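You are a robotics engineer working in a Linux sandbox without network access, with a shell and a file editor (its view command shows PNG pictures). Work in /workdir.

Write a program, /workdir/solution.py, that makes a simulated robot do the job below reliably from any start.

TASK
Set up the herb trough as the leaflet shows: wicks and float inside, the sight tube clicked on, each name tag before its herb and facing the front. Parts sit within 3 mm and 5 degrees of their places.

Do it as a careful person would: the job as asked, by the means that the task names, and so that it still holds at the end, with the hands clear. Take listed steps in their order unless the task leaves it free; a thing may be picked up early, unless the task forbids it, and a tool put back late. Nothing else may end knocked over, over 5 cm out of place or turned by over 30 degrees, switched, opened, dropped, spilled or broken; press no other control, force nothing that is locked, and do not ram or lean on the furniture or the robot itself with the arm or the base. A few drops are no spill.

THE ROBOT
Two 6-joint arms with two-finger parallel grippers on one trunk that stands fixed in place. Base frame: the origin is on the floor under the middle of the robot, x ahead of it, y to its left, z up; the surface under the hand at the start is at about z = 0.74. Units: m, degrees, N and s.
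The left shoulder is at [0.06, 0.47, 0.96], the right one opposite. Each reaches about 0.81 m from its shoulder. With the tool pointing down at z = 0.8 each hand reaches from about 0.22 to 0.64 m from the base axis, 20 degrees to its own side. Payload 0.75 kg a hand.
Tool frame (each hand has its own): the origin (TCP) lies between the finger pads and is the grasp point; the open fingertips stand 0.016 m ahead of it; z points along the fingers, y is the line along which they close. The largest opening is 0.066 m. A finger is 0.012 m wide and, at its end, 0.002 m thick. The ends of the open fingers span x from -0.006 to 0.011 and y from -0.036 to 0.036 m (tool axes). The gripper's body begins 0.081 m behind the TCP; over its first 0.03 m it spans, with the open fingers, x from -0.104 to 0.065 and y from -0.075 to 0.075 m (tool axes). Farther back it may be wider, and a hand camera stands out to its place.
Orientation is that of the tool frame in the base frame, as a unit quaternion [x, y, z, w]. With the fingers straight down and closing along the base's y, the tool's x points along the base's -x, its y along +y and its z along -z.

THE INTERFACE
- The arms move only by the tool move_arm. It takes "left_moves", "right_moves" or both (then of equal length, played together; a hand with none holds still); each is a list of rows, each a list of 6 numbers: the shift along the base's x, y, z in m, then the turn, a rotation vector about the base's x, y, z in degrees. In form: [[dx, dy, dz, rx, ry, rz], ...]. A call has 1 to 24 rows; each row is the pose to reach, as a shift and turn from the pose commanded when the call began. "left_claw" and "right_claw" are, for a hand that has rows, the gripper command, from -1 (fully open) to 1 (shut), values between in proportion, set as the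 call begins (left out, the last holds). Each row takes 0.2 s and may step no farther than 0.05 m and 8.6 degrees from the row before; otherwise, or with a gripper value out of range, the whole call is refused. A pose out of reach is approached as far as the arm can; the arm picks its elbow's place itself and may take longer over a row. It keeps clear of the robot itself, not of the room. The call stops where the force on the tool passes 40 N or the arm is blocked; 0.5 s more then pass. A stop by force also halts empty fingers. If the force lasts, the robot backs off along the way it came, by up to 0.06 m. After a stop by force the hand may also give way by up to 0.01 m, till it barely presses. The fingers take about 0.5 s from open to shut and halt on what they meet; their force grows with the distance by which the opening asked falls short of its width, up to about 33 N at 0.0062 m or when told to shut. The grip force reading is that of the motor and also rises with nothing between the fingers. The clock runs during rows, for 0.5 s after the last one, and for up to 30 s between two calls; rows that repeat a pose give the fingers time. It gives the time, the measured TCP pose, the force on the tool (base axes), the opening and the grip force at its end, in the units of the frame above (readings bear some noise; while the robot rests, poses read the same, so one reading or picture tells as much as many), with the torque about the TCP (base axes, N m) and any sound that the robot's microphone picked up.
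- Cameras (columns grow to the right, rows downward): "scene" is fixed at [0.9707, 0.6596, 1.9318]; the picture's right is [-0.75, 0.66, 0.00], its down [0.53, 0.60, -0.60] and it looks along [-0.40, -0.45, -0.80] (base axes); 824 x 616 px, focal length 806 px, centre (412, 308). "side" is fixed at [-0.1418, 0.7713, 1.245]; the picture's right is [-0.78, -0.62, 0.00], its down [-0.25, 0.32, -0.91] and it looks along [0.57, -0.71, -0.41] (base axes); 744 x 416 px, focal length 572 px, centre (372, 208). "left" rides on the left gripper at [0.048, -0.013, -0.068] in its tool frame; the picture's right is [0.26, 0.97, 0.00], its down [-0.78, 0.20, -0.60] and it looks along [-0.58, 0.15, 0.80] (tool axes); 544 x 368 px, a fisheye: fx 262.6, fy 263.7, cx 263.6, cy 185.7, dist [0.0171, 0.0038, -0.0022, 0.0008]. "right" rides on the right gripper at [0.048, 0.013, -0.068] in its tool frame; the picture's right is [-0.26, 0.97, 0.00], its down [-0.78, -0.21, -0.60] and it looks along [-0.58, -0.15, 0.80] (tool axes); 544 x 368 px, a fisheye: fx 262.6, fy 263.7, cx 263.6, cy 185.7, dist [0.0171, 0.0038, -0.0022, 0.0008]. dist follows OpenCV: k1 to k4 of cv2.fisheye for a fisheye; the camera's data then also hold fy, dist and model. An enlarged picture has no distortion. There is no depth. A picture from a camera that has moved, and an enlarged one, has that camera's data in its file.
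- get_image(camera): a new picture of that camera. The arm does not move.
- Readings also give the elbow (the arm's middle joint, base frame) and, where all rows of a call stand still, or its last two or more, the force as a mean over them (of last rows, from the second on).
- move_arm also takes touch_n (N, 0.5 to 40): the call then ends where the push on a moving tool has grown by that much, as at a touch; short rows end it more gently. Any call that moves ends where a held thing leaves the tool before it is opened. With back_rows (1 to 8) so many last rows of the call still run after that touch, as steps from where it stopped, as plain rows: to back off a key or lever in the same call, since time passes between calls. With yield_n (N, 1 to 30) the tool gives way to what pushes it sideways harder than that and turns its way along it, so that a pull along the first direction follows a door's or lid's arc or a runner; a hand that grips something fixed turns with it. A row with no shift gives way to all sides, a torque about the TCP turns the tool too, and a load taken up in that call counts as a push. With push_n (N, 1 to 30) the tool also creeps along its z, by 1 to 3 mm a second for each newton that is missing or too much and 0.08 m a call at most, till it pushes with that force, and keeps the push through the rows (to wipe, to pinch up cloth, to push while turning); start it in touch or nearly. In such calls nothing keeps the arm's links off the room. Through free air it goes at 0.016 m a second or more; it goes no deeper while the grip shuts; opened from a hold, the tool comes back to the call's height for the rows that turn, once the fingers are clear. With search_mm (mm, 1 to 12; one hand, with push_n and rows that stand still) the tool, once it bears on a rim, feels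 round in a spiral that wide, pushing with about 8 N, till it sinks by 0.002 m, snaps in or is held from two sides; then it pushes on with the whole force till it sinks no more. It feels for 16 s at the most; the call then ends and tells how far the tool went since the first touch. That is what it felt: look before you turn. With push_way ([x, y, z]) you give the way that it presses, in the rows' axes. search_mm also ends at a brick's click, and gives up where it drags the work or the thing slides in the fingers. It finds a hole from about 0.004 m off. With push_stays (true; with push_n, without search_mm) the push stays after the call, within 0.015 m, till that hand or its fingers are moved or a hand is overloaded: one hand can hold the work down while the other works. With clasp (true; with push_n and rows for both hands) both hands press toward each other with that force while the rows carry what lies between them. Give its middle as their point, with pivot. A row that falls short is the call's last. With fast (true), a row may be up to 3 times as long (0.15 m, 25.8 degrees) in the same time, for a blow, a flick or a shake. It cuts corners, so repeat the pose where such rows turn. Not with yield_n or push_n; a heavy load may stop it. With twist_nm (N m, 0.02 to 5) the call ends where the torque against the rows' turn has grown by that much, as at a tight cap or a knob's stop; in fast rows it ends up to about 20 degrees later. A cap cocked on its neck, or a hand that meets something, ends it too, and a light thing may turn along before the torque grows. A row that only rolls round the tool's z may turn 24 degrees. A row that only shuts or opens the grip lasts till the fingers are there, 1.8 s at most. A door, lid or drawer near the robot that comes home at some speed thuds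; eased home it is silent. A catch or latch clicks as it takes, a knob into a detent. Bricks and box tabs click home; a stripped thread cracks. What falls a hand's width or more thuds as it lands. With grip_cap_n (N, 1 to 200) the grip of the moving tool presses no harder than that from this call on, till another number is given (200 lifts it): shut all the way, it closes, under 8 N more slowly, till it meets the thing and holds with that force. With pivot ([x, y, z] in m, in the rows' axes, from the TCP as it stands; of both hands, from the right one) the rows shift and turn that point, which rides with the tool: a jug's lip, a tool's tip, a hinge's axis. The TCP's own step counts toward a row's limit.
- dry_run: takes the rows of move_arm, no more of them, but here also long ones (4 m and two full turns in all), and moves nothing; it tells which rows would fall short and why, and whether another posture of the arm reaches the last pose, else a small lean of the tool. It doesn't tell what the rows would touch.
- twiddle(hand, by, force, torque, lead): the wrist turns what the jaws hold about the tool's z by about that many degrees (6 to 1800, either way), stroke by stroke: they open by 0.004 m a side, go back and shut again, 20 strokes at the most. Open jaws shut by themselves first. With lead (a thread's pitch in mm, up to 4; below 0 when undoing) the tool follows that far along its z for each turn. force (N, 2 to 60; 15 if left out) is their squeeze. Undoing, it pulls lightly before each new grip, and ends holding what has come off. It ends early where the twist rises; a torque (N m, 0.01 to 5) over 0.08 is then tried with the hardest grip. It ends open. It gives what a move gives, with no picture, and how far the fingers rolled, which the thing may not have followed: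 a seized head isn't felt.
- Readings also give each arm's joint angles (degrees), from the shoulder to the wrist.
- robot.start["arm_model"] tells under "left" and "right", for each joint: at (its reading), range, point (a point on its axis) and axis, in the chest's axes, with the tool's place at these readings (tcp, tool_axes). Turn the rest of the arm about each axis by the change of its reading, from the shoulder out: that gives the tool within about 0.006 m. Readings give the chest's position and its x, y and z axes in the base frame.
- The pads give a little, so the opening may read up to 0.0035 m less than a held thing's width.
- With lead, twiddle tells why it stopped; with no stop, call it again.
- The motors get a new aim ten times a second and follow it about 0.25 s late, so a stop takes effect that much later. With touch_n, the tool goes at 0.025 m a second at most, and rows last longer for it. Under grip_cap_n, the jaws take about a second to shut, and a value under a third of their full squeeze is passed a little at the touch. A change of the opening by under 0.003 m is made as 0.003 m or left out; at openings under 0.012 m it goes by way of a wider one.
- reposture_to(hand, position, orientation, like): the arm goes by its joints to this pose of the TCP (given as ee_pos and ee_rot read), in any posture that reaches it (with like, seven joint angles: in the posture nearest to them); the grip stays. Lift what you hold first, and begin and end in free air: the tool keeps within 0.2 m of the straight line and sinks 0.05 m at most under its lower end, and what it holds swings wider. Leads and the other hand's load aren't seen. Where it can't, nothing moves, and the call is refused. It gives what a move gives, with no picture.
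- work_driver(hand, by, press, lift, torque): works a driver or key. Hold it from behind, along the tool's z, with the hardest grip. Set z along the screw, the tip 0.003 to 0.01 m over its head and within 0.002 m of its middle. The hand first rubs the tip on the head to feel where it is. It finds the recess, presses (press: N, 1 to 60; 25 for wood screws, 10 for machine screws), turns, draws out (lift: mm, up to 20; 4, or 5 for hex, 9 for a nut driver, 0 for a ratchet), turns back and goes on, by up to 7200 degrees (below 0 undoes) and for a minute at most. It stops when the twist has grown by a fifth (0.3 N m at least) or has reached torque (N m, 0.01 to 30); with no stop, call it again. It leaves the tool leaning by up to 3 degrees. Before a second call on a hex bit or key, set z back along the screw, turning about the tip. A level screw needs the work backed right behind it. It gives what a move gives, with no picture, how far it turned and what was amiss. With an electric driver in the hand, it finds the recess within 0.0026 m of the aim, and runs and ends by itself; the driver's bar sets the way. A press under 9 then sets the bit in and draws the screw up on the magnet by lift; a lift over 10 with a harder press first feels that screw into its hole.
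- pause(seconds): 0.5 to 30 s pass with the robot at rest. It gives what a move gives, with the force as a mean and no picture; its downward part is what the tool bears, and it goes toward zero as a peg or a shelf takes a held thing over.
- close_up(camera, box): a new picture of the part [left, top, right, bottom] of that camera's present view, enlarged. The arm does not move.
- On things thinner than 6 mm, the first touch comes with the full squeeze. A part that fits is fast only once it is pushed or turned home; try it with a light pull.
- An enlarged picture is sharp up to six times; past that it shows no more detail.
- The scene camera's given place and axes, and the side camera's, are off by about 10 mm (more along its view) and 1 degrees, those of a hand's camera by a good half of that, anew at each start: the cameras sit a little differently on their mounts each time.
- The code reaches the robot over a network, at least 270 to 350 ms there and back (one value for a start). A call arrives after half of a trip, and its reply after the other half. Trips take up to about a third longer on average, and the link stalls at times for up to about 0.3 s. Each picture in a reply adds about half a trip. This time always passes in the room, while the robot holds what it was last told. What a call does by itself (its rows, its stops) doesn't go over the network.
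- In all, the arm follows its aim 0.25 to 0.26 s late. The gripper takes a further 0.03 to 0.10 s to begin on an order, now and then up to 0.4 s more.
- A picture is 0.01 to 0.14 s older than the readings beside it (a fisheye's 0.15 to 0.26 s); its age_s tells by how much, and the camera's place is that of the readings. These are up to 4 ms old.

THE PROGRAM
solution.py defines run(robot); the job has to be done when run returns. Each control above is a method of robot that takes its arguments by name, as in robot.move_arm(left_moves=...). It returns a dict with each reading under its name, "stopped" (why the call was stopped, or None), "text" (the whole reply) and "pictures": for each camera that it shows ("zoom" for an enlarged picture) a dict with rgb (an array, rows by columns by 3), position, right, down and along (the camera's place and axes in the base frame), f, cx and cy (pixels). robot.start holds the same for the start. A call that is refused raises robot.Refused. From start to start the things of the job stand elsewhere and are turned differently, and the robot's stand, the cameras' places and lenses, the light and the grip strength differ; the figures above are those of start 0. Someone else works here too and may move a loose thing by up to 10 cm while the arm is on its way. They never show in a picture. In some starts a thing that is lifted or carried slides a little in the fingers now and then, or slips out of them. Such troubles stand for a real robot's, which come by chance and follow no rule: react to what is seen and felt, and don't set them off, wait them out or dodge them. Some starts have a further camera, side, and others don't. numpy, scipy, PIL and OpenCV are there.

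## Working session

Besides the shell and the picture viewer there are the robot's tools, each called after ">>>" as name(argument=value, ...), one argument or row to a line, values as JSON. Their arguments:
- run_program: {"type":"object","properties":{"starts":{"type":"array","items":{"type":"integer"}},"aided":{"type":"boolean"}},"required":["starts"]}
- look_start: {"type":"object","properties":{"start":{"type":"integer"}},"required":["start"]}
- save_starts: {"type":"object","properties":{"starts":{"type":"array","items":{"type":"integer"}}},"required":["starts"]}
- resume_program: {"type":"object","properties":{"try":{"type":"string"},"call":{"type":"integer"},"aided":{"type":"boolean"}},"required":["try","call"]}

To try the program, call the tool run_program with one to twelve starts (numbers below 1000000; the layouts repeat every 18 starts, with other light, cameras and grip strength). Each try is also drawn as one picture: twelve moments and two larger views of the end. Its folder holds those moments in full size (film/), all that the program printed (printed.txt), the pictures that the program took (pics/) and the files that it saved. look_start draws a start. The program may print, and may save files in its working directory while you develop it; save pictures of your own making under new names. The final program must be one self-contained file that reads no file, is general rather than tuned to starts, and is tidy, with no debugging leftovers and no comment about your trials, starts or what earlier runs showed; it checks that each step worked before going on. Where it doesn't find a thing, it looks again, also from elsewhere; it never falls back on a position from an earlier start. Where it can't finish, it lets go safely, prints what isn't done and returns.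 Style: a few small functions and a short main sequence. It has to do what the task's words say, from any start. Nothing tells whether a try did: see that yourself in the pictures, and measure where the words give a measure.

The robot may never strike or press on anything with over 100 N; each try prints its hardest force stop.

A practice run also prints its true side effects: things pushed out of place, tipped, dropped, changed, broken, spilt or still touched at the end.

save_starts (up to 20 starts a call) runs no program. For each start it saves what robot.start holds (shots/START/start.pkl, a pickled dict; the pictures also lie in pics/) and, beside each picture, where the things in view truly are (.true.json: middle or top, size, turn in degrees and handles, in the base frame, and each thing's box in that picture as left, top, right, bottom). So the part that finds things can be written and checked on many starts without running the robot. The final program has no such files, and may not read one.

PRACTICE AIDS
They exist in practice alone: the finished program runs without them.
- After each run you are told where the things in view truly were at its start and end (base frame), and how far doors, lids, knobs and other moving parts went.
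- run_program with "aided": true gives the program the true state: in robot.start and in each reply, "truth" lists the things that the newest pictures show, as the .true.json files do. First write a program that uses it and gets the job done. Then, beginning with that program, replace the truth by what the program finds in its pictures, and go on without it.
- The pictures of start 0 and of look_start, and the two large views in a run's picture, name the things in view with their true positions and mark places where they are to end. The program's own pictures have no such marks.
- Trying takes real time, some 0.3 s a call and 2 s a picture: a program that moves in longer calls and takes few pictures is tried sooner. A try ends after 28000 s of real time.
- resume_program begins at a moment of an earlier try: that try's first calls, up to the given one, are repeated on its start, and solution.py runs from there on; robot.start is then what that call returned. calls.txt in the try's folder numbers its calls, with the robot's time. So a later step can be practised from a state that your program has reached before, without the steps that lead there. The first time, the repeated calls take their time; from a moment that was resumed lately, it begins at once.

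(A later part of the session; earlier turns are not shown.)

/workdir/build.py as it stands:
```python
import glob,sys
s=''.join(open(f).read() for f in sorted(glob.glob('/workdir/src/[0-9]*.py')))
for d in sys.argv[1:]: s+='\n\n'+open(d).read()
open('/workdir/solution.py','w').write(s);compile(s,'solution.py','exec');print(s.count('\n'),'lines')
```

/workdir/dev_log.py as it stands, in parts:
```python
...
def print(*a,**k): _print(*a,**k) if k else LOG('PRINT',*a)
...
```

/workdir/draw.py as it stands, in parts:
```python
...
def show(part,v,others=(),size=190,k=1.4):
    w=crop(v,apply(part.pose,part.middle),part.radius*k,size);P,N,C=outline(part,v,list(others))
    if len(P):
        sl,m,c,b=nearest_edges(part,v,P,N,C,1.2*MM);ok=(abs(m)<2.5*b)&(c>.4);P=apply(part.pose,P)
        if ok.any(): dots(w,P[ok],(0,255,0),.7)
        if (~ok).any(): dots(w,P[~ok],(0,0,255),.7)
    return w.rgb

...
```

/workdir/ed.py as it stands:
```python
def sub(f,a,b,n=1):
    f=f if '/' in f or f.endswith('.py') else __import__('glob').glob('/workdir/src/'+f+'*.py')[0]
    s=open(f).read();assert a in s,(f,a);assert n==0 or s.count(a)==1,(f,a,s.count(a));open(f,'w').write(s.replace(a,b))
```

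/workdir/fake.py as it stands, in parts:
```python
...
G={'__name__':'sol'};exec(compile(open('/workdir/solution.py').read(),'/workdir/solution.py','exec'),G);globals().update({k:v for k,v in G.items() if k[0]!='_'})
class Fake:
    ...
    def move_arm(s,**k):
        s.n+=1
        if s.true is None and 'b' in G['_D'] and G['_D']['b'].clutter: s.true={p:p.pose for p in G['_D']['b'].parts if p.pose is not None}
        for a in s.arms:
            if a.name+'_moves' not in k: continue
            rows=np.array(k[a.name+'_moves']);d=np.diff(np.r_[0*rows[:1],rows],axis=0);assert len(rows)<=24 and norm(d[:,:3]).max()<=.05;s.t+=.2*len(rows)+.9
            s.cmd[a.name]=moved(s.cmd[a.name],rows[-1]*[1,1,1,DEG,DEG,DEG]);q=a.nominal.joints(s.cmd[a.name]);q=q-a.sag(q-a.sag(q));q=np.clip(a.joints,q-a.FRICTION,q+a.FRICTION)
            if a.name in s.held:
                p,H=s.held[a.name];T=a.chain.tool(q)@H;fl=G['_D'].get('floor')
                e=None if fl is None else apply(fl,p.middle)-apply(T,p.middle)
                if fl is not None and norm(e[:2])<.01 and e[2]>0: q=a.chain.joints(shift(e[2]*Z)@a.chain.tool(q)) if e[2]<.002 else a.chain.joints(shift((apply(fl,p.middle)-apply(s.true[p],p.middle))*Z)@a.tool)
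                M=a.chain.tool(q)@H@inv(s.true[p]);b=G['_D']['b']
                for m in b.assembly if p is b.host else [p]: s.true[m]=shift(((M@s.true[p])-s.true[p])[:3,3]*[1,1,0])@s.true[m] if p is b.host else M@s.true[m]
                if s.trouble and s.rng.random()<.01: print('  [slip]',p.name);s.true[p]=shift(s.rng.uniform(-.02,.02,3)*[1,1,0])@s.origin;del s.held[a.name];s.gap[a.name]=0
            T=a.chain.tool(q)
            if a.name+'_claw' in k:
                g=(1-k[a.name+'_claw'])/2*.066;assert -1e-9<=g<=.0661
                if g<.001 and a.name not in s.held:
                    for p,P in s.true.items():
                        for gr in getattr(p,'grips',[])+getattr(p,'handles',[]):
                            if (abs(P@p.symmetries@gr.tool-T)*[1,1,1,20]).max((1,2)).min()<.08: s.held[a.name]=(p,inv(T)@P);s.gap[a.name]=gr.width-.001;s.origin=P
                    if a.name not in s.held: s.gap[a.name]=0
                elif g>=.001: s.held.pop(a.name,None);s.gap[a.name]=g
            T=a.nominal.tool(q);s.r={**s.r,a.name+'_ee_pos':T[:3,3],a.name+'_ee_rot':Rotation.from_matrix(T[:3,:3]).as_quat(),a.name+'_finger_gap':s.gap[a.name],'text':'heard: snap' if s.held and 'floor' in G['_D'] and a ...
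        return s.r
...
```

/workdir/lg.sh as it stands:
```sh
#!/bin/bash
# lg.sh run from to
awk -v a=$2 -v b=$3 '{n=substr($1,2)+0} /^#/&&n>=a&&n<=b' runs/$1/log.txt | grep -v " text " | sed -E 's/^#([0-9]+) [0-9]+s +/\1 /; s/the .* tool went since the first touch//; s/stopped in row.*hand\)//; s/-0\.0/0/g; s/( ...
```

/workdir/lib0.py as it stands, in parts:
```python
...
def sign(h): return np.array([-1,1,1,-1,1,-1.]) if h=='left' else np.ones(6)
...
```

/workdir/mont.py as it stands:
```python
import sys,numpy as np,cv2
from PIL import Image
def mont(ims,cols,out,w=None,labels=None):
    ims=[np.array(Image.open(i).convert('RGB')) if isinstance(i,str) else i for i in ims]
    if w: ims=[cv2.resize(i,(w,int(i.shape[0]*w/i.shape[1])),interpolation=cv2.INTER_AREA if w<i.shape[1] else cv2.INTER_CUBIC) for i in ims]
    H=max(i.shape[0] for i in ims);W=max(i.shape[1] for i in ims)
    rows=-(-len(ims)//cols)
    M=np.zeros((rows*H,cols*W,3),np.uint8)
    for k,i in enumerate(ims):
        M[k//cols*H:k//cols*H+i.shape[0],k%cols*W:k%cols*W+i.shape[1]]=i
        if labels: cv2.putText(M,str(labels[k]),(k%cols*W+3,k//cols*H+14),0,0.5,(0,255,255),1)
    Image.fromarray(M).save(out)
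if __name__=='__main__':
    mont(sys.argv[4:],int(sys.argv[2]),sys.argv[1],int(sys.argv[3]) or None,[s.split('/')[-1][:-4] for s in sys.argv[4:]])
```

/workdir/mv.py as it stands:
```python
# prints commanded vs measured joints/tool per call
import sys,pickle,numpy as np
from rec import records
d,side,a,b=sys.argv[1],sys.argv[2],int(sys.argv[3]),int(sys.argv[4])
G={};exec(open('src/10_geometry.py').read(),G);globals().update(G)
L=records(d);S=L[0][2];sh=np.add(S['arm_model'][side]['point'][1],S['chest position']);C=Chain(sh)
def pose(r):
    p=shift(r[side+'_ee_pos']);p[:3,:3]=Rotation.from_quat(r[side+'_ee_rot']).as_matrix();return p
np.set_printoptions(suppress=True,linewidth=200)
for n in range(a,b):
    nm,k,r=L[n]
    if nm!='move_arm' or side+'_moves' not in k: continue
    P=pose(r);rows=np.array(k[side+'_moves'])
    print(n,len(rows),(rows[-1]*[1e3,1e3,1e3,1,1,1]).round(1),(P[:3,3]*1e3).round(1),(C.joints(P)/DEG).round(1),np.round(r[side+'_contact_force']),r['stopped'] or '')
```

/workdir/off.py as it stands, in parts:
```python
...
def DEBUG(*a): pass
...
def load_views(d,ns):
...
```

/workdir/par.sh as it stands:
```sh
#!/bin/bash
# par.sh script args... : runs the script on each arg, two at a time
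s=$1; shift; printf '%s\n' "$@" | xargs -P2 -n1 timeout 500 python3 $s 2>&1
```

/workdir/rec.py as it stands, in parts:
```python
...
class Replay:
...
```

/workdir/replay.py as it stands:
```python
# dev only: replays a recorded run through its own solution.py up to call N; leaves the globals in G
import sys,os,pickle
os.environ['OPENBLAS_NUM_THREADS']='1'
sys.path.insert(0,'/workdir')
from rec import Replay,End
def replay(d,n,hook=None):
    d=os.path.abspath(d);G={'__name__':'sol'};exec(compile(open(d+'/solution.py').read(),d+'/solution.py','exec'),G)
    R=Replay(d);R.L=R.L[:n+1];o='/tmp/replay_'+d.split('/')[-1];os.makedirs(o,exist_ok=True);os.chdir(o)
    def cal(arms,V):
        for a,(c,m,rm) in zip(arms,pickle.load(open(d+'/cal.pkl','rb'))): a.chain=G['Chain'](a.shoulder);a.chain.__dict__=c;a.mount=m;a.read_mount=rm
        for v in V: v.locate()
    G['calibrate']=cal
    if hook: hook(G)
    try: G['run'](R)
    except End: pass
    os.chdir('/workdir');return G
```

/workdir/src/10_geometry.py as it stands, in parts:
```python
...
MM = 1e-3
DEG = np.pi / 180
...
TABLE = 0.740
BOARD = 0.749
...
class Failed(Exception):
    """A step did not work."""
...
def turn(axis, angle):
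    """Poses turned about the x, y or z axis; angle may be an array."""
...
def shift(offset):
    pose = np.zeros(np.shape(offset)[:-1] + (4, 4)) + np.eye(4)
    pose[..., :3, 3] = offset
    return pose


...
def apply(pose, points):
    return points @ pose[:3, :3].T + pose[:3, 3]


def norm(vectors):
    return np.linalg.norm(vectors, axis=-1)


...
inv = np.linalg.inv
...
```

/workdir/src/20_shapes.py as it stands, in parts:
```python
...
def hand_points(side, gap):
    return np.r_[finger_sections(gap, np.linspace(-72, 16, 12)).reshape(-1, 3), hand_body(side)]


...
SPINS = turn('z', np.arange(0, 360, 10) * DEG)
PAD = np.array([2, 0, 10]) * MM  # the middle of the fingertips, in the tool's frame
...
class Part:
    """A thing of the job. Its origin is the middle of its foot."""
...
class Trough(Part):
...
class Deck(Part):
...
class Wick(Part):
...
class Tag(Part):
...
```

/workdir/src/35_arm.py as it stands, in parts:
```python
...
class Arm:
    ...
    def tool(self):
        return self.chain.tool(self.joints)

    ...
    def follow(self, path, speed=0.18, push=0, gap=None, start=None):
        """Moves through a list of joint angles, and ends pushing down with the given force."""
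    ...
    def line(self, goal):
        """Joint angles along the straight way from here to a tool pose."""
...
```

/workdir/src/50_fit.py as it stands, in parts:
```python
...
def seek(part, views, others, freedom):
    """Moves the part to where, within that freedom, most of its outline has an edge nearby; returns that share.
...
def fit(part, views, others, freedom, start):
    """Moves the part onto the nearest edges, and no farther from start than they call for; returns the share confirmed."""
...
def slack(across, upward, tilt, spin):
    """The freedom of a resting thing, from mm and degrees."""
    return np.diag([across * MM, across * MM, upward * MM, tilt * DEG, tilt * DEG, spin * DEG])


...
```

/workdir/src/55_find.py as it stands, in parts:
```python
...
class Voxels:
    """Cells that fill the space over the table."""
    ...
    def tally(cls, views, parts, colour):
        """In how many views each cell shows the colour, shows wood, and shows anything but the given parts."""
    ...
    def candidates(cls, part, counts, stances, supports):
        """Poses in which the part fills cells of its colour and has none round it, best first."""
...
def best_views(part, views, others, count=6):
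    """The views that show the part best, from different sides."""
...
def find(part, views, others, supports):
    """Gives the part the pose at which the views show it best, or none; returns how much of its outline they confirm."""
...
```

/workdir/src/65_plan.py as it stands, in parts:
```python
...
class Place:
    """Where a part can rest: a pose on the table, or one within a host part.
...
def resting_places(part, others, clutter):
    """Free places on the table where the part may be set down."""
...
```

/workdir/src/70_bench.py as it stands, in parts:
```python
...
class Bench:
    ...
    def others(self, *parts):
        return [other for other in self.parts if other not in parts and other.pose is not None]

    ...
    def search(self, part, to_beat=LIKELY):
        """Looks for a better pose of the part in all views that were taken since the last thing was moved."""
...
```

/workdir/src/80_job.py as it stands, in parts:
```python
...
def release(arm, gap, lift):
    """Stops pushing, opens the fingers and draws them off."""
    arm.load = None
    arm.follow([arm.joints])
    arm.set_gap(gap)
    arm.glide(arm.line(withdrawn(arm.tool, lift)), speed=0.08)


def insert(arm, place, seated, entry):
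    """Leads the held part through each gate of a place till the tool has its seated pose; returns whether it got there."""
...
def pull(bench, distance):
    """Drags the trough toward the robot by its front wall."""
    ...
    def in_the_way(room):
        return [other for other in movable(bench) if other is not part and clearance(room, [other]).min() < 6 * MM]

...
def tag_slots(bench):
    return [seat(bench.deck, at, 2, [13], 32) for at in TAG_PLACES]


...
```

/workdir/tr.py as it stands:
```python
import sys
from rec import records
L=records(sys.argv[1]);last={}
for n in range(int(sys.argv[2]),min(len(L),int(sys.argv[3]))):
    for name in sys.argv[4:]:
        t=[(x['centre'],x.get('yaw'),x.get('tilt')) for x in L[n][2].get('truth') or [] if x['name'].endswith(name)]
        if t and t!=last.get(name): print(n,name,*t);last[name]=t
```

```bash
cd /workdir; ./lg.sh 015_start23 176 193; ./lg.sh 015_start35 192 262 | grep -v "confirm trough"; grep -E " at \(" runs/015_*/log.txt | awk -F'[(| ]+' '{ if ($6*$6>12 ) print }' | cut -c15-90
```

```text
176 confirm trough 1 .83 (1.7 -.5 -.3|-.2 -.1 -.3)
176 confirm wick 1 .91 (1.0 -.8 .0|.1 .1 -.1)
176 holds wick (.9 1.0 .0|-.1 .1 -.1)
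176 holds wick (.9 1.0 .0|-.1 .1 -.1)
176 plan float 2.1 l w4 l0/e65>l0/e71 [0.342, .036, .74] r w4 l20/e59>l19/e56 [0.568, -.124, .747]
179 confirm float 1 .98 (.1 -.2 -.1|.0 .0 .3)
192 at (7.9 3.6 18.3|.6 -2.9 .9) [-6.  5. 20.]
193 grip gap .0 24.4
193 PRINT Trying again: the float was missed.
192 confirm wick 1 .00 (.0 .0 .0|.0 .0 .0)
200 confirm wick 3 .81 (-1.3 .2 7.0|8.5 17.8 22.0)
200 holds wick (1.1 5.4 5.6|-18.7 2.7 2.3)
200 plan wick 4.0 l w12 l21/e54>l40/e139 [0.342, .534, .74] l w12 l-19/e132>l-20/e49 [0.562, .087, .745]
200 room [4.0, inf, inf, inf] 0 []
202 confirm wick 1 .94 (-.8 .6 0|-.1 0 6.3)
215 at (4.0 -1.6 17.4|.4 .1 .9) [-6.  6. -.]
216 grip gap .0 24.2
216 PRINT Trying again: the wick was missed.
225 confirm wick 2 .97 (.4 -.1 .2|-1.0 -.7 .7)
225 holds wick (-.2 5.0 5.5|-17.8 -1.2 -1.1)
225 plan wick 3.9 l w12 l17/e46>l35/e71 [0.562, .087, .746]
225 room [3.9, inf, inf, 8.1] 0 []
228 confirm wick 1 .94 (-.1 -.3 .0|.0 0 .2)
241 at (-1.2 .2 1.4|-.6 -1.0 -.3) [-8.  7.  2.]
242 grip gap 10.4 30.7
244 hold wick 1 .90 (0 -.9 .5|.6 -.2 -.2)
246 hold wick 1 .86 (.3 -.1 -.6|.1 .6 0)
248 hold wick 1 .93 (0 -.1 .1|.0 -.2 0)
256 above (-.5 -1.0 12.3|-.3 -.2 -.6) [ 6. -5. -2.]
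260 down (-2.2 1.3 -.2|.1 .1 -.1) [-6.  6.  8.] -1.2 -3.2 -.7 2.8
20/log.txt:#335 607s   at (-0.6 -0.2 6.5|0.0 0.7 0.1) [10.  0. -2.]
23/log.txt:#192 362s   at (7.9 3.6 18.3|0.6 -2.9 0.9) [-6.  5. 20.]
23/log.txt:#530 985s   at (-0.2 -7.8 -6.2|-3.0 1.9 -1.8) [-4. -2.  4.]
28/log.txt:#342 825s   at (-1.3 1.0 -3.7|-0.3 0.0 0.2) [  7. -10.  -2.]
28/log.txt:#487 1186s   at (-2.5 2.2 -4.8|-0.1 0.1 -0.1) [-9. 10.  1.]
29/log.txt:#189 376s   at (1.2 0.2 9.8|-0.3 -0.1 0.2) [0. 1. 2.]
29/log.txt:#489 926s   at (-7.0 -4.1 -4.9|-1.3 2.3 -0.4) [-2.  0.  2.]
31/log.txt:#382 727s   at (4.5 1.9 8.2|0.5 -1.0 -0.0) [ 6.  2. 15.]
35/log.txt:#171 367s   at (2.4 -2.0 8.9|-0.8 -0.5 -0.0) [-5.  4. 14.]
35/log.txt:#215 475s   at (4.0 -1.6 17.4|0.4 0.1 0.9) [-6.  6. -0.]
```

```bash
cd /workdir; ./lg.sh 015_start35 155 184; python3 tr.py runs/015_start35 160 193 "wick" tube | cut -c1-150 | grep -E "^(16[0-9]|17[0-6]|18[4-9]|19)"; python3 mv.py runs/015_start35 left 164 174; python3 mv.py runs/015_start23 left 186 193;  python3 tr.py runs/015_start23 179 194 float tube; ls runs/015_start35/dbg | grep -E "^1[67]"
```

```text
155 above (.1 .4 3.5|.1 0 -.1) [ 1. -2.  3.]
157 down (.2 .3 .3|.1 0 -.1) [ 1.  . 10.] .0 3.3
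161 confirm sight tube 1 .95 (-.2 -.1 -.4|-.1 .1 -.2)
161 holds sight tube (-.2 -.1 -.4|-.1 .1 -.2)
161 plan wick 4.1 l w12 l51/e56>l-30/e67 [0.565, .087, .746]
161 room [4.1, 4.5, 5.1, 7.3] 0 []
164 confirm wick 1 .90 (.1 1.4 -.3|.1 0 .3)
171 at (2.4 -2.0 8.9|-.8 -.5 0) [-5.  4. 14.]
172 grip gap 10.4 30.4
174 hold wick 1 .88 (.8 .0 1.0|.1 -3.2 .0)
176 hold wick 1 .88 (-.7 -.2 .0|-.1 -1.7 -.2)
176 confirm trough 1 .73 (.0 -.1 -.1|-.1 0 .1)
178 hold wick 1 .80 (.8 -.2 .6|0 1.4 -.1)
178 confirm trough 1 .55 (-.5 .3 -.3|-.1 .0 -.3)
184 above (.7 -.2 13.5|.4 -.6 .1) [ 2. -2. -.]
160 tube ([0.342, 0.167, 0.765], -66.0, 0)
165 4 [0. 0. 0. 0. 0. 0.] [620.9 194.4 796.3] [-12.4  57.4  65.1 -68.3  53.4 152.9] [-10.   2.   4.] 
166 2 [0.8 4.3 3.  0.5 0.5 0.3] [619.9 194.3 796. ] [-12.4  57.5  64.8 -67.7  53.8 152.3] [-9.  1.  2.] 
167 5 [ 12.1  -8.  -25.1  -0.2   0.1   0.2] [633.2 188.7 780.5] [-12.7  62.2  58.5 -67.2  53.9 150.5] [-14.   4.   7.] 
168 2 [ 4.7  4.  -5.1 -0.1 -0.3  0.5] [636.1 188.  780.8] [-12.6  62.8  57.4 -67.3  54.  150.3] [-14.   4.  10.] 
169 2 [-3.5 -0.3 -7.   0.4  0.6 -0.1] [637.3 187.9 780.5] [-12.6  62.8  57.6 -68.   53.5 151. ] [-13.   5.  13.] 
170 2 [ 1.5 -0.2  0.5 -0.1  0.2  0.3] [637.6 187.8 780.5] [-12.6  63.1  57.1 -67.9  54.  150.6] [-16.   5.  15.] 
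171 2 [-4.1 -0.6 -5.6  0.5  0.4 -0.4] [637.6 187.8 780.3] [-12.6  63.   57.2 -67.8  53.8 150.6] [-5.  4. 14.] 
172 4 [0. 0. 0. 0. 0. 0.] [637.5 188.7 776.7] [-12.6  63.3  57.2 -67.6  53.6 150.6] [-1.  1. 11.] 
173 5 [-6.5  9.3 48.4 -1.  -2.1  0.9] [621.9 196.2 793.3] [-12.3  57.6  65.3 -68.5  52.8 152.6] [13. -2. -6.] 
186 2 [ 0.2  0.   0.3 -0.1  0.2 -0.1] [541.3 236.5 862.2] [-27.   41.6  64.6   3.3  73.  -20.7] [-11.   5.   0.] 
187 2 [-3.4 -2.   2.4  0.1 -0.9 -0.1] [541.8 236.5 859.3] [-27.1  41.6  65.1   3.4  72.2 -20.9] [ 8. -4. -0.] 
188 3 [ -0.2   2.7 -31.8  -0.3   1.5  -0.2] [545.2 234.5 853.6] [-26.8  42.   65.6   2.7  70.1 -20.6] [-7.  2. 14.] 
189 2 [ 1.2 -1.4 -2.  -0.2  0.1 -0.1] [548.4 232.6 853.5] [-26.8  42.5  64.6   2.6  70.1 -20.2] [-6.  4. 16.] 
190 2 [-8.9  3.2 -9.3  0.7  1.8 -0.2] [545.2 234.4 853.3] [-26.7  42.1  65.4   2.3  70.2 -19.7] [ 4. -2. 23.] 
191 2 [-1.2 -4.6 -0.4 -0.2  0.1 -0.6] [544.4 233.8 853.4] [-26.7  41.9  65.6   2.   70.1 -19.6] [ 5. -1. 24.] 
192 2 [ 2.  -3.3  1.7 -0.4 -0.3 -0.3] [544.4 232.9 853.4] [-26.8  42.   65.5   2.   70.2 -19.5] [-6.  5. 20.] 
179 float ([0.534, 0.229, 0.793], 91.0, 0)
179 tube ([0.604, 0.23, 0.774], 91.0, 0)
188 float ([0.536, 0.227, 0.793], 91.0, 3)
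189 float ([0.538, 0.226, 0.794], 91.0, 6)
190 float ([0.536, 0.227, 0.793], 90.0, 3)
191 float ([0.536, 0.227, 0.793], 91.0, 3)
192 float ([0.536, 0.226, 0.793], 90.0, 3)
193 float ([0.535, 0.228, 0.793], 90.0, 0)
161_confirm_sighttube.jpg
164_confirm_wick.jpg
174_hold_wick.jpg
176_confirm_trough.jpg
176_hold_wick.jpg
178_confirm_trough.jpg
178_hold_wick.jpg
```

```bash
cd /workdir; cat > t_dk.py <<'E'
import sys,re,cv2,numpy as np
from replay import replay
s=sys.argv[1];d='runs/015_start'+s;ns=[int(l[1:].split()[0]) for l in open(d+'/log.txt') if 'hold deck' in l];out=[]
def hook(G):
    old=G['Bench'].check_hold
    def ch(b,arm,view):
        old(b,arm,view)
        if arm.load is b.deck and abs(b.deck.pose[1,3]-b.trough.pose[1,3])<.05:
            t=b.trough;p=t.pose;n=len(G['outline'](t,view,b.others(t))[0]);sh=G['track'](t,[view],b.others(t),G['slack'](1.5,.3,.2,.08/t.radius))
            out.append((n,round(float(sh),2),(G['difference'](p,t.pose)[:3]*1e3).round(1).tolist()));cv2.imwrite(f'/tmp/dk_{s}_{len(out)}.png',G['overlay'](t,view,b.others(t))[...,::-1]);t.pose=p
    G['Bench'].check_hold=ch
replay(d,max(ns),hook);print(s,out)
E
./par.sh t_dk.py 19 20 21 27 29 31 | grep -v "^{" ; python3 mont.py /tmp/m.png 3 420 /tmp/dk_{19,20,21,27,29,31}_1.png
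```

```text
19 [(0, 0.0, [0.0, 0.0, 0.0]), (0, 0.0, [0.0, 0.0, 0.0])]
20 [(0, 0.0, [0.0, 0.0, 0.0]), (0, 0.0, [0.0, 0.0, 0.0])]
21 [(52, 0.96, [0.6, -0.0, -0.0]), (66, 0.95, [1.2, -0.0, -0.0])]
27 [(0, 0.0, [0.0, 0.0, 0.0]), (0, 0.0, [0.0, 0.0, 0.0])]
29 [(0, 0.0, [0.0, 0.0, 0.0]), (0, 0.0, [0.0, 0.0, 0.0])]
31 [(29, 0.73, [-0.4, 0.5, 0.0]), (9, 0.57, [-0.3, 0.3, -0.0])]
```

View /tmp/m.png

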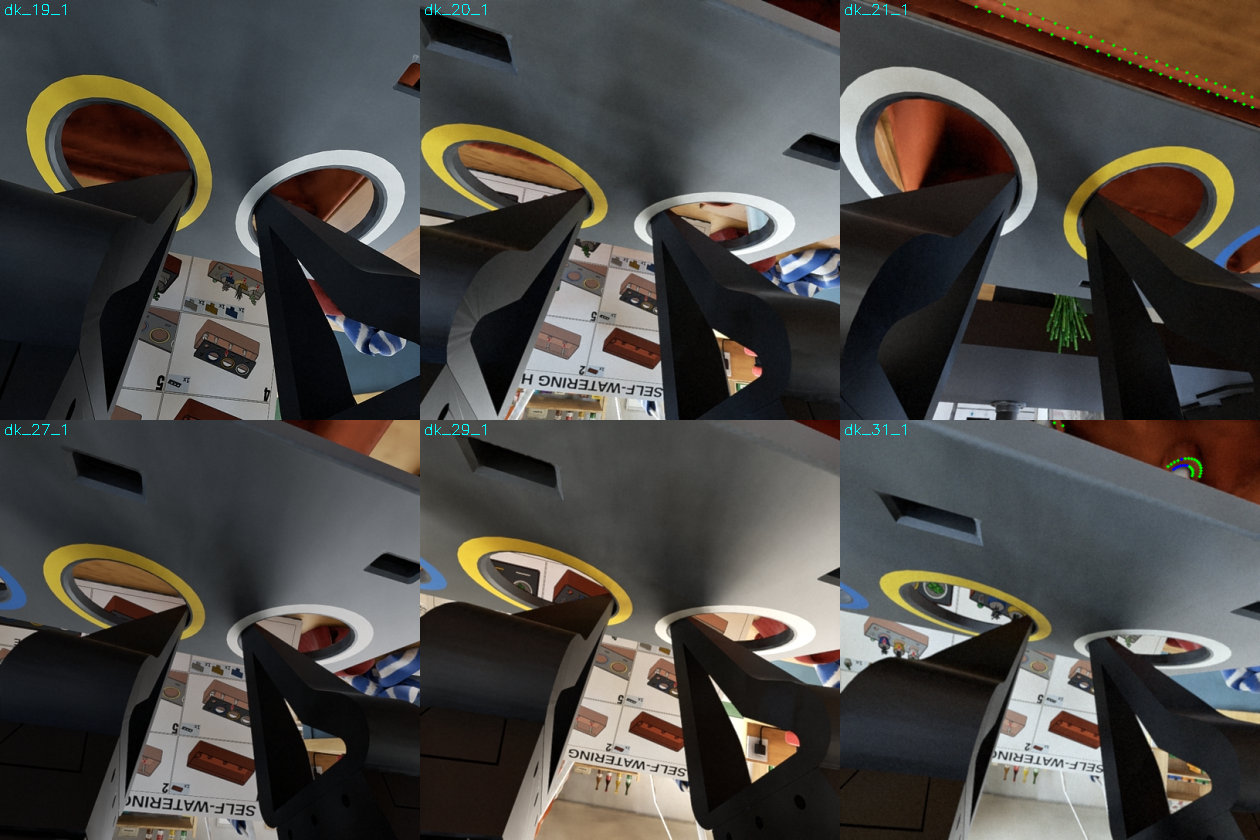

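```bash
cd /workdir; grep -H -E "PRINT.*(slipped|not where|turned another)" runs/*/log.txt | sed -E 's/runs.//; s/.log.txt//; s/ [0-9]+s PRINT Trying again//' | cut -c1-100; echo; echo big hold changes; grep -H " hold " runs/015_*/log.txt | python3 -c "
import sys,re
for l in sys.stdin:
    m=re.search(r'start(\d+).*#(\d+).*hold (.*) 1 (\S+) \((.*)\|(.*)\)',l);a=[abs(float(x)) for x in m[5].split()];b=[abs(float(x)) for x in m[6].split()]
    if max(a)>2.6 or max(b)>4.5 or float(m[4])<.6: print(*m.groups())
"
```

```text
015_start19:#410: the chives pot is not where it was expected.
015_start20:#430: the sage pot is not where it was expected.
015_start23:#290: the deck slipped from the fingers.
015_start27:#236: the deck slipped from the fingers.
015_start27:#265: the deck slipped from the fingers.
015_start27:#324: the deck slipped from the fingers.
015_start29:#415: the sage pot is not where it was expected.
015_start31:#386: the basil pot slipped from the fingers.

big hold changes
19 145 wick 0.00 0.0 0.0 0.0 0.0 0.0 0.0
19 148 wick 0.57 -0.3 -0.2 0.3 -0.0 -0.3 -0.1
19 150 wick 0.57 -0.1 -0.1 0.1 -0.0 -0.1 -0.0
19 353 sight tube 0.91 2.6 -0.2 -0.7 0.0 6.5 0.1
19 355 sight tube 0.96 4.4 0.0 -1.0 0.1 5.7 -0.1
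20 155 wick 0.58 -0.8 0.2 0.9 -0.1 -1.1 0.1
20 537 basil tag 0.00 0.0 0.0 0.0 0.0 0.0 0.0
20 539 basil tag 0.61 3.2 -0.4 2.2 0.3 0.2 -0.4
20 606 sage tag 0.85 3.6 -0.2 8.3 0.3 1.7 -0.3
21 201 deck 0.93 3.3 -0.3 4.4 0.4 11.3 0.2
23 289 deck 0.00 0.0 0.0 0.0 0.0 0.0 0.0
23 479 basil pot 0.57 -1.4 0.3 1.3 1.5 10.3 1.4
23 482 basil pot 0.00 0.0 0.0 0.0 0.0 0.0 0.0
23 484 basil pot 0.00 0.0 0.0 0.0 0.0 0.0 0.0
29 211 float 0.97 4.4 0.6 -1.5 -0.4 2.9 0.1
29 213 float 0.96 0.9 -3.4 -0.9 2.2 0.6 -0.1
31 385 basil pot 0.54 -1.3 11.9 -3.3 -15.1 -0.3 -0.5
31 613 basil tag 0.58 0.2 -0.0 -0.1 0.0 0.2 -0.1
31 615 basil tag 0.57 0.0 -0.1 -0.2 0.1 0.1 -0.2
33 240 deck 0.87 4.1 -0.5 5.0 0.2 14.3 0.1
33 407 chives pot 0.67 -2.8 -0.8 0.3 0.7 -1.0 -0.3
```

```bash
cd /workdir; python3 - <<'E'
from ed import sub
sub('20',"grips((x, -56.5, 64), 9.6,","grips((x, -56.5, 64), 11.2,")
sub('20',"""    grips = [grip for x in (20, -60) for lean in range(-45, 46, 5)
             for grip in grips((x, 14, 14 + min(abs(lean) / 12, 2.4)), 31, [lean], (90, 270), abs(x) / 150)]
""","""    stances = [np.eye(4), *(shift(6 * MM * Z) @ turn('x', np.array([-12, 12]) * DEG))]
    grips = [grip for x, z, cost in ((20, 12.5, 0), (-60, 12.5, 0.5), (20, 14.5, 2), (-60, 14.5, 3))
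             for grip in grips((x, 14, z), 31, range(-45, 46, 5), (90, 270), cost)]
""")
sub('20',"""*grips((0, 0, 27), 44, Part.LEANS, (90, 270), 0.5)]
""","""*grips((0, 0, 27), 44, Part.LEANS, (90, 270), 0.5),
             *(grip for side, spin in itertools.product((1, -1), (90, -90))
               for grip in grips((0, -7.4 * side, 32), 44, side * np.sign(spin) * np.arange(35, 61, 5), [spin], 2))]
""")
sub('60',"""        table, board = (self""","""        wooden = np.flatnonzero((wood[..., 0] > 0.6 * seen[..., 0]).sum(0) > 30)
        self.sides = ys[2 * wooden[[0, -1]]] + [-0.08, 0.08]  # beyond the table's ends there may be unseen walls
        table, board = (self""")
sub('60',"""        return ndimage.map_coordinates(self.distances, (points - Voxels.ORIGIN).T / self.CELL, order=1, mode='nearest')
""","""        mapped = ndimage.map_coordinates(self.distances, (points - Voxels.ORIGIN).T / self.CELL, order=1, mode='nearest')
        return np.min([mapped, points[:, 1] - self.sides[0], self.sides[1] - points[:, 1]], 0)
""")
sub('80',"""    DEBUG('at', part, arm, tool(), PAD)
""","""    if apply(tool(), hand_points(arm.side, grip.width))[:, 2].min() < apply(part.pose, part.skin)[:, 2].min() + 1.5 * MM:
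        arm.follow(arm.line(shift(-2.5 * MM * Z) @ tool()), speed=0.03)  # a flat thing is taken with the fingertips on the table
    DEBUG('at', part, arm, tool(), PAD)
""")
sub('80',"""        stops = [slot for slot in tag_slots(bench) if all(norm((slot.pose - other.pose)[:3, 3]) > 0.03 for other in others)]
""","""        stops = [Place(slot.offset @ turn('z', spin), slot.host, slot.gates, slot.lift) for slot in tag_slots(bench)
                 for spin in (0, np.pi) if all(norm((slot.pose - other.pose)[:3, 3]) > 0.03 for other in others)]
""")
sub('80',"""            bench.doubtful.add(part)
            let_go""","""            bench.doubtful |= {part, bench.host}
            let_go""")
sub('55',"""    for stances in (part.stances[:1], part.stances[1:]):""","""    for stances, tilt in ((part.stances[:1], 0.5), (part.stances[1:], 8)):""")
sub('55',"slack(5, 4, 0.5 if part.upright else 8, 6)","slack(5, 4, tilt, 6)")
E
cat > /tmp/t1.py <<'E'
import sys;sys.path.insert(0,'/workdir')
import off
from off import *
for p in (Tag('basil'),Wick(),Deck()):
  for st in p.stances[-2:]:
    o=[]
    for g in p.grips:
        P=apply(st@g.tool,hand_points(1,g.width));k=P[:,2].argmin();h=(P[k,2]-apply(st,p.skin)[:,2].min())/MM
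        if 0<h<2.2: o.append((round(h,1).item(),round(np.arccos(-(st@g.tool)[2,2])/DEG),round(apply(inv(st),P[k])[2]/MM)))
    print(p.name,o)
d='runs/015_start27';R=Replay(d);ns=sorted(R.files)
for sel in ([n for n in ns if 324<n<=335],[n for n in ns if 384<n<=443]):
    V=load_views(d,sel);t=Trough();k=Deck();t0=time.time();print(find(t,V,[],[TABLE]),t.pose is not None and t.pose[:3,3])
    for O in ([],[t]):
        if O and t.pose is None: continue
        L=[];off.DEBUG=lambda _,p,sh:L.append(round(sh,2).item());print(find(k,V,O,[TABLE,BOARD+MM,BOARD+8*MM,TABLE+.065]),k.pose is not None and (k.pose[:3,3],k.pose[:3,2]),sorted(L)[-4:],time.time()-t0)
E
python3 /tmp/t1.py
```

```text
basil tag [(0.9, 55, 133), (0.9, 50, 31), (0.9, 45, 32), (0.9, 40, 33), (1.0, 35, 33), (1.2, 30, 34), (0.9, 45, 32), (0.9, 40, 33), (1.0, 35, 33), (1.2, 30, 34)]
basil tag [(0.9, 45, 32), (0.9, 40, 33), (1.0, 35, 33), (1.2, 30, 34), (0.9, 55, 133), (0.9, 50, 31), (0.9, 45, 32), (0.9, 40, 33), (1.0, 35, 33), (1.2, 30, 34)]
wick []
wick [(2.0, 0, 28), (1.5, 45, 32), (1.5, 40, 33), (1.6, 35, 33), (1.8, 30, 34), (2.0, 25, 35)]
deck []
deck [(0.8, 52, 25), (0.8, 52, 25)]
0.5 False
0.5 False [0.27, 0.31, 0.32, 0.33] 14.8783278465271
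0.5 False
0.5 False [0.22, 0.22, 0.22, 0.22] 19.314966201782227
```

```bash
cd /workdir; python3 -c "
from ed import sub
sub('80','min() + 1.5 * MM:','min() + 1.3 * MM:')"; cat > /tmp/t1.py <<'E'
import sys;sys.path.insert(0,'/workdir')
import off
from off import *
d='runs/015_start27';R=Replay(d);ns=sorted(R.files)
V=load_views(d,[n for n in ns if 384<n<=443]);k=Deck();counts=Voxels.tally(V,[],k.colour)
C=Voxels.candidates(k,counts,k.stances,[TABLE,BOARD+MM,BOARD+8*MM,TABLE+.065]);ims=[]
for i,T in enumerate(C[:400]):
    if i<4 or norm(T[:2,3]-[.528,-.01])<.02 and T[1,0]<-.99: print(i,T[:3,3].round(3).tolist(),T[:3,0],T[:3,2])
k.pose=shift([.528,-.01,.814])@turn('z',-93*DEG)@turn('x',-12*DEG);B=best_views(k,V,[])
for a in (-12,12):
  k.pose=shift([.528,-.01,.814])@turn('z',-93*DEG)@turn('x',a*DEG)
  for _ in range(3): print(a,seek(k,B,[],slack(5,4,8,6)),fit(k,B,[],slack(5,4,8,6),k.pose),k.pose[:3,3].round(3).tolist(),k.pose[:3,2])
mont([show(k,v,[],330) for v in B[:3]],3,'/tmp/m.png')
E
python3 /tmp/t1.py
```

```text
0 [0.78, -0.072, 0.805] [0. 1. 0.] [0. 0. 1.]
1 [0.786, -0.066, 0.805] [-0. -1.  0.] [0. 0. 1.]
2 [0.786, -0.078, 0.805] [ 0.09 -1.    0.  ] [0. 0. 1.]
3 [0.78, -0.108, 0.805] [0. 1. 0.] [0. 0. 1.]
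-12 0.24775166790022185 0.2803738317757009 [0.526, -0.017, 0.816] [-0.01  0.01  1.  ]
-12 0.42901276616216866 0.9542324827865533 [0.53, -0.015, 0.813] [-0.27 -0.11  0.96]
-12 0.7056572236210467 0.9546375050627784 [0.53, -0.015, 0.813] [-0.27 -0.11  0.96]
12 0.5383499815083846 0.9546375050627784 [0.53, -0.015, 0.813] [-0.27 -0.11  0.96]
12 0.7058827411697571 0.9542324827865533 [0.53, -0.015, 0.813] [-0.27 -0.11  0.96]
12 0.7058829709707972 0.9542324827865533 [0.53, -0.015, 0.813] [-0.27 -0.11  0.96]
```

View /tmp/m.png

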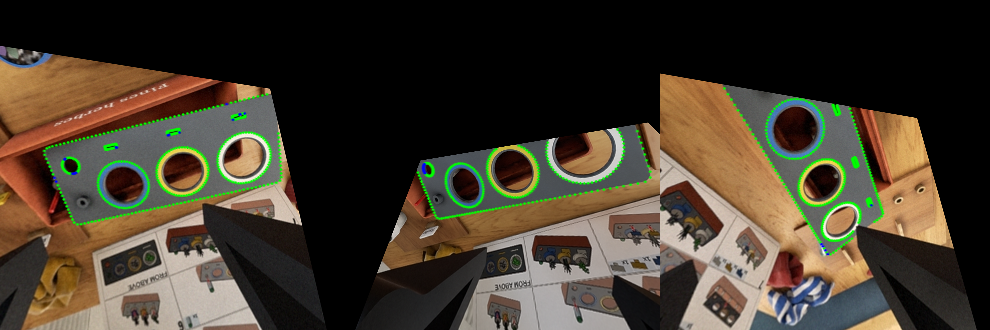

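```bash
cd /workdir; python3 - <<'E'
from ed import sub
sub('20',"""    stances = [np.eye(4), *(shift(6 * MM * Z) @ turn('x', np.array([-12, 12]) * DEG))]
""","")
sub('fake.py',"""if p.pose is not None}
""","""if p.pose is not None}
        if s.true and s.trouble>=100:
            s.trouble=0
            for p in G['_D']['b'].tags: s.true[p]=shift([*(p.pose[:2,3]+s.rng.uniform(-.03,.03,2)),BOARD])@turn('z',s.rng.uniform(0,7))@p.stances[s.rng.integers(1,3)]
""")
E
python3 build.py dev_log.py; timeout 570 ./par.sh fake.py runs/015_start35 runs/015_start24:100 runs/015_start33:101 runs/015_start27:102; for s in 24 33 27; do grep -E "plan.*tag" /tmp/fake_$s/log.txt | cut -c1-200 | uniq -f2 | head -12; done; grep -E "plan.*pot" /tmp/fake_35/log.txt | cut -c1-200
```

```text
1728 lines
{'Trying again: the basil tag is not where it was expected.': 1, 'Trying again: the basil tag is out of reach.': 15, 'Given up: the basil tag could not be put in its place. Not in place: basil tag, chives tag, sage tag': 1}
{'The herb trough is set up.': 1}
{'Trying again: the basil tag is not where it was expected.': 1, 'Trying again: the chives tag is not where it was expected.': 1, 'Trying again: the chives tag is out of reach.': 15, 'Given up: the chives tag could not be put in its place. Not in place: chives tag, sage tag': 1}
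{'Trying again: the basil tag is not where it was expected.': 1, 'Trying again: the trough cannot be drawn nearer.': 14, 'Given up: the basil tag could not be put in its place. Not in place: basil tag, chives tag, sage tag': 1}
#350 583s plan basil tag 3.2 r w44 l-9/e78>l-10/e51 [0.426, -0.01, 0.801] l w44 l20/e52>l20/e79 [0.425, 0.07, 0.801] cpu 46
#378 648s plan basil tag inf cpu 47
#396 692s plan basil tag inf cpu 48
#435 789s plan basil tag inf cpu 49
#453 830s plan basil tag inf cpu 50
#472 877s plan basil tag inf cpu 51
#507 961s plan basil tag inf cpu 52
#529 1017s plan basil tag inf cpu 53
#565 1108s plan basil tag inf cpu 54
#581 1148s plan basil tag inf cpu 55
#617 1241s plan basil tag inf cpu 56
#635 1293s plan basil tag inf cpu 57
#355 602s plan basil tag 3.1 r w44 l-10/e94>l-10/e52 [0.393, 0.01, 0.801] l w44 l-5/e55>l-5/e80 [0.392, 0.09, 0.801] cpu 42
#383 669s plan basil tag 6.7 r w44 l40/e117>l-50/e77 [0.393, 0.01, 0.801] l w44 l0/e49>l0/e75 [0.392, 0.09, 0.801] cpu 43
#408 710s plan basil tag 1.8 l w44 l0/e49>l0/e75 [0.392, 0.09, 0.801] cpu 45
#436 759s plan chives tag 1.5 r w44 l-9/e117>l-10/e52 [0.393, 0.01, 0.801] cpu 45
#465 836s plan chives tag inf cpu 46
#482 877s plan chives tag inf cpu 47
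#501 922s plan chives tag inf cpu 48
#523 981s plan chives tag inf cpu 50
#541 1022s plan chives tag inf cpu 51
#558 1061s plan chives tag inf cpu 52
#577 1109s plan chives tag inf cpu 53
#592 1146s plan chives tag inf cpu 54
#343 586s plan basil tag 5.6 r w44 l-49/e95>l-50/e47 [0.513, 0.02, 0.8] l w44 l30/e53>l30/e77 [0.517, 0.1, 0.8] cpu 45
#370 652s plan basil tag 15.0 r w44 l-35/e89>l55/e51 [0.513, 0.02, 0.8] l w44 l30/e53>l30/e77 [0.517, 0.1, 0.8] l w44 l0/e37>l0/e35 [0.517, 0.1, 0.8] cpu 47
#395 690s plan basil tag 9.8 l w44 l30/e52>l30/e77 [0.517, 0.1, 0.8] l w44 l0/e35>l0/e37 [0.517, 0.1, 0.8] cpu 48
#413 730s plan basil tag 9.9 l w44 l30/e52>l30/e77 [0.517, 0.1, 0.8] l w44 l0/e37>l0/e35 [0.517, 0.1, 0.8] cpu 49
#430 776s plan basil tag 10.1 l w44 l-25/e47>l-25/e73 [0.517, 0.1, 0.8] l w44 l0/e37>l0/e35 [0.517, 0.1, 0.8] cpu 50
#450 824s plan basil tag 10.3 l w44 l30/e52>l30/e77 [0.517, 0.1, 0.8] l w44 l0/e37>l0/e35 [0.517, 0.1, 0.8] cpu 51
#469 874s plan basil tag 10.3 l w44 l30/e52>l30/e77 [0.517, 0.1, 0.8] l w44 l0/e37>l0/e35 [0.517, 0.1, 0.8] cpu 53
#487 917s plan basil tag 10.3 l w44 l30/e52>l30/e77 [0.517, 0.1, 0.8] l w44 l0/e37>l0/e35 [0.517, 0.1, 0.8] cpu 54
#504 963s plan basil tag 10.3 l w44 l30/e52>l30/e77 [0.517, 0.1, 0.8] l w44 l0/e37>l0/e35 [0.517, 0.1, 0.8] cpu 55
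#522 1016s plan basil tag 10.3 l w44 l30/e52>l30/e77 [0.517, 0.1, 0.8] l w44 l0/e37>l0/e35 [0.517, 0.1, 0.8] cpu 56
#541 1062s plan basil tag 10.3 l w44 l30/e52>l30/e77 [0.517, 0.1, 0.8] l w44 l0/e37>l0/e35 [0.517, 0.1, 0.8] cpu 57
#558 1107s plan basil tag 10.3 l w44 l30/e52>l30/e77 [0.517, 0.1, 0.8] l w44 l0/e37>l0/e35 [0.517, 0.1, 0.8] cpu 59
#246 450s plan basil pot 2.1 r w58 l0/e51>l0/e82 [0.342, -0.066, 0.74] l w58 l20/e57>l20/e55 [0.562, 0.086, 0.778] cpu 54
#266 481s plan basil pot 1.1 l w58 l20/e59>l20/e55 [0.562, 0.086, 0.778] cpu 56
#297 528s plan chives pot 1.5 r w58 l34/e61>l35/e53 [0.551, 0.007, 0.778] cpu 59
#325 570s plan sage pot 4.3 r w58 l-29/e118>l-29/e110 [0.37, -0.217, 0.77] r w58 l60/e81>l-30/e60 [0.541, -0.072, 0.778] cpu 66
#347 604s plan sage pot 2.1 r w58 l60/e81>l-30/e60 [0.541, -0.072, 0.778] cpu 97
```

```bash
cd /workdir; python3 - <<'E'
from ed import sub
sub('20',"""             *(grip for side, spin in itertools.product((1, -1), (90, -90))
               for grip in grips((0, -7.4 * side, 32), 44, side * np.sign(spin) * np.arange(35, 61, 5), [spin], 2))]
""","""             *(grip for side, spin in itertools.product((1, -1), (1, -1))  # for a tag that lies flat
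               for y, z, leans in ((7.4, 32, np.arange(35, 61, 5)), (6.3, 28, np.array([75, 105])), (4.9, 25, np.array([90])))
               for grip in grips((0, -side * y, z), 44, side * spin * leans, [90 * spin], 1))]
""")
sub('65',"""    stances = [np.eye(4)] + [spin @ part.stances[-1] for spin in SPINS[::3] if abs(part.pose[2, 2]) < 0.7]
    places = []
""","""    stances, places = [] if isinstance(part, Tag) else [np.eye(4)], []
    if abs(part.pose[2, 2]) < 0.7:
        stances += list(SPINS[::3] @ max(part.stances[1:], key=lambda stance: stance[2, :3] @ part.pose[2, :3]))
""")
sub('65',"spacing if stance is stances[0] else 2.5 * spacing","spacing if stance[2, 2] > 0.5 else 2.5 * spacing")
sub('80',"""    if part in bench.tags:
        stops = [Place(slot.offset @ turn('z', spin), slot.host, slot.gates, slot.lift) for slot in tag_slots(bench)
                 for spin in (0, np.pi) if all(norm((slot.pose - other.pose)[:3, 3]) > 0.03 for other in others)]
    else:
        stops = resting_places(part, others, bench.clutter)
""","""    stops = resting_places(part, others, bench.clutter)
    if part in bench.tags:
        stops += [Place(slot.offset @ turn('z', spin), slot.host, slot.gates, slot.lift) for slot in tag_slots(bench)
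                  for spin in (0, np.pi) if all(norm((slot.pose - other.pose)[:3, 3]) > 0.03 for other in others)]
""")
sub('80','''"""Drags the trough toward the robot by its front wall."""''','''"""Drags the trough toward the robot by its front wall; returns whether there was a way to."""''')
sub('80',"        raise Failed('the trough cannot be drawn nearer')\n","        return False\n")
sub('80',"""    release(arm, grip.opening, goal.lift)
""","""    release(arm, grip.opening, goal.lift)
    return True
""")
sub('80',"""    if distance and not in_the_way(room):
        pull(bench, distance)
        return True
    return False
""","""    return distance > 0 and not in_the_way(room) and pull(bench, distance)
""")
E
grep -n "stance is stances\|stance\[2, 2\] > 0.5" src/*.py; python3 build.py dev_log.py; timeout 570 ./par.sh fake.py runs/015_start24:100 runs/015_start33:101 runs/015_start27:102 runs/015_start20:103; for s in 24 33 27 20; do echo; grep -E "plan.*tag" /tmp/fake_$s/log.txt | sed -E 's/\[[^]]*\]//g; s/ cpu.*//; s/w44//g' | uniq -f2 | head -14; done
```

```text
src/65_plan.py:149:                chosen = spread_out(spots[region], spacing if stance[2, 2] > 0.5 else 2.5 * spacing)
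1727 lines
{'Trying again: the basil tag is not where it was expected.': 1, 'Trying again: the chives tag is not where it was expected.': 1, 'Trying again: the sage tag is not where it was expected.': 1, 'The herb trough is set up.': 1}
{'Trying again: the basil tag is not where it was expected.': 1, 'Trying again: the chives tag is not where it was expected.': 1, 'Trying again: the sage tag is not where it was expected.': 1, 'Trying again: the sage tag is out of reach.': 15, 'Given up: the sage tag could not be put in its place. Not in place: sage tag': 1}
{'Trying again: the basil tag is not where it was expected.': 1, 'Trying again: the chives tag is turned another way.': 1, 'Trying again: the chives tag is out of reach.': 15, 'Given up: the chives tag could not be put in its place. Not in place: chives tag, sage tag': 1}
{'Trying again: the basil tag is not where it was expected.': 1, 'Trying again: the chives tag is not where it was expected.': 1, 'Trying again: the sage tag is not where it was expected.': 1, 'The herb trough is set up.': 1}

#350 583s plan basil tag 3.2 r  l-9/e78>l-10/e51  l  l20/e52>l20/e79 
#378 648s plan basil tag 9.3 r  l15/e67>l15/e60  l  l-45/e121>l45/e94  l  l0/e62>l0/e63 
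#400 682s plan basil tag 5.4 l  l-45/e121>l45/e94  l  l0/e62>l0/e63 
#425 723s plan basil tag 1.7 l  l0/e62>l0/e63 
#447 755s plan chives tag 1.6 r  l-9/e106>l-10/e51 
#478 840s plan chives tag 6.6 r  l-35/e124>l55/e103  r  l-4/e61>l-5/e44 
#503 878s plan chives tag 2.6 r  l-4/e61>l-5/e44 
#525 911s plan sage tag 1.5 r  l-5/e124>l-5/e73 
#553 983s plan sage tag 3.9 r  l40/e132>l-50/e102 

#355 602s plan basil tag 3.1 r  l-10/e94>l-10/e52  l  l-5/e55>l-5/e80 
#383 669s plan basil tag 5.7 r  l40/e117>l-50/e77  l  l0/e49>l0/e75 
#408 710s plan basil tag 1.8 l  l0/e49>l0/e75 
#436 759s plan chives tag 1.5 r  l-9/e117>l-10/e52 
#465 836s plan chives tag 7.5 r  l15/e113>l15/e96  r  l-45/e117>l45/e75 
#486 866s plan chives tag 3.7 r  l-44/e117>l45/e75 
#512 903s plan sage tag 1.5 r  l-4/e132>l-5/e75 
#540 977s plan sage tag inf

#343 586s plan basil tag 5.6 r  l-49/e97>l-50/e49  l  l30/e53>l30/e77 
#370 652s plan basil tag 14.0 r  l-35/e89>l55/e51  l  l30/e53>l30/e77  l  l0/e37>l0/e35 
#395 690s plan basil tag 9.8 l  l30/e52>l30/e77  l  l0/e37>l0/e35 
#421 729s plan basil tag 8.1 l  l0/e35>l0/e37 
#443 760s plan chives tag 3.8 r  l-44/e116>l-45/e43 
#465 818s plan chives tag inf

#381 629s plan basil tag 3.6 r  l29/e80>l30/e53  l  l30/e51>l30/e78 
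#407 686s plan basil tag 7.5 r  l-14/e76>l-14/e62  l  l-45/e92>l45/e88 
#429 721s plan basil tag 3.7 l  l-44/e92>l45/e88 
#456 764s plan chives tag 1.8 r  l25/e104>l25/e48 
#484 832s plan chives tag 7.5 r  l-14/e67>l-14/e68  r  l-45/e115>l45/e67 
#504 862s plan chives tag 3.7 r  l-44/e115>l45/e67 
#530 902s plan sage tag 1.5 r  l-4/e111>l-5/e56 
#559 978s plan sage tag 9.6 r  l-14/e108>l-14/e68  r  l-45/e115>l45/e90  r  l0/e47>l0/e48 
#581 1011s plan sage tag 5.8 r  l-45/e115>l45/e90  r  l0/e48>l0/e47 
#609 1053s plan sage tag 2.1 r  l0/e48>l0/e47 
```

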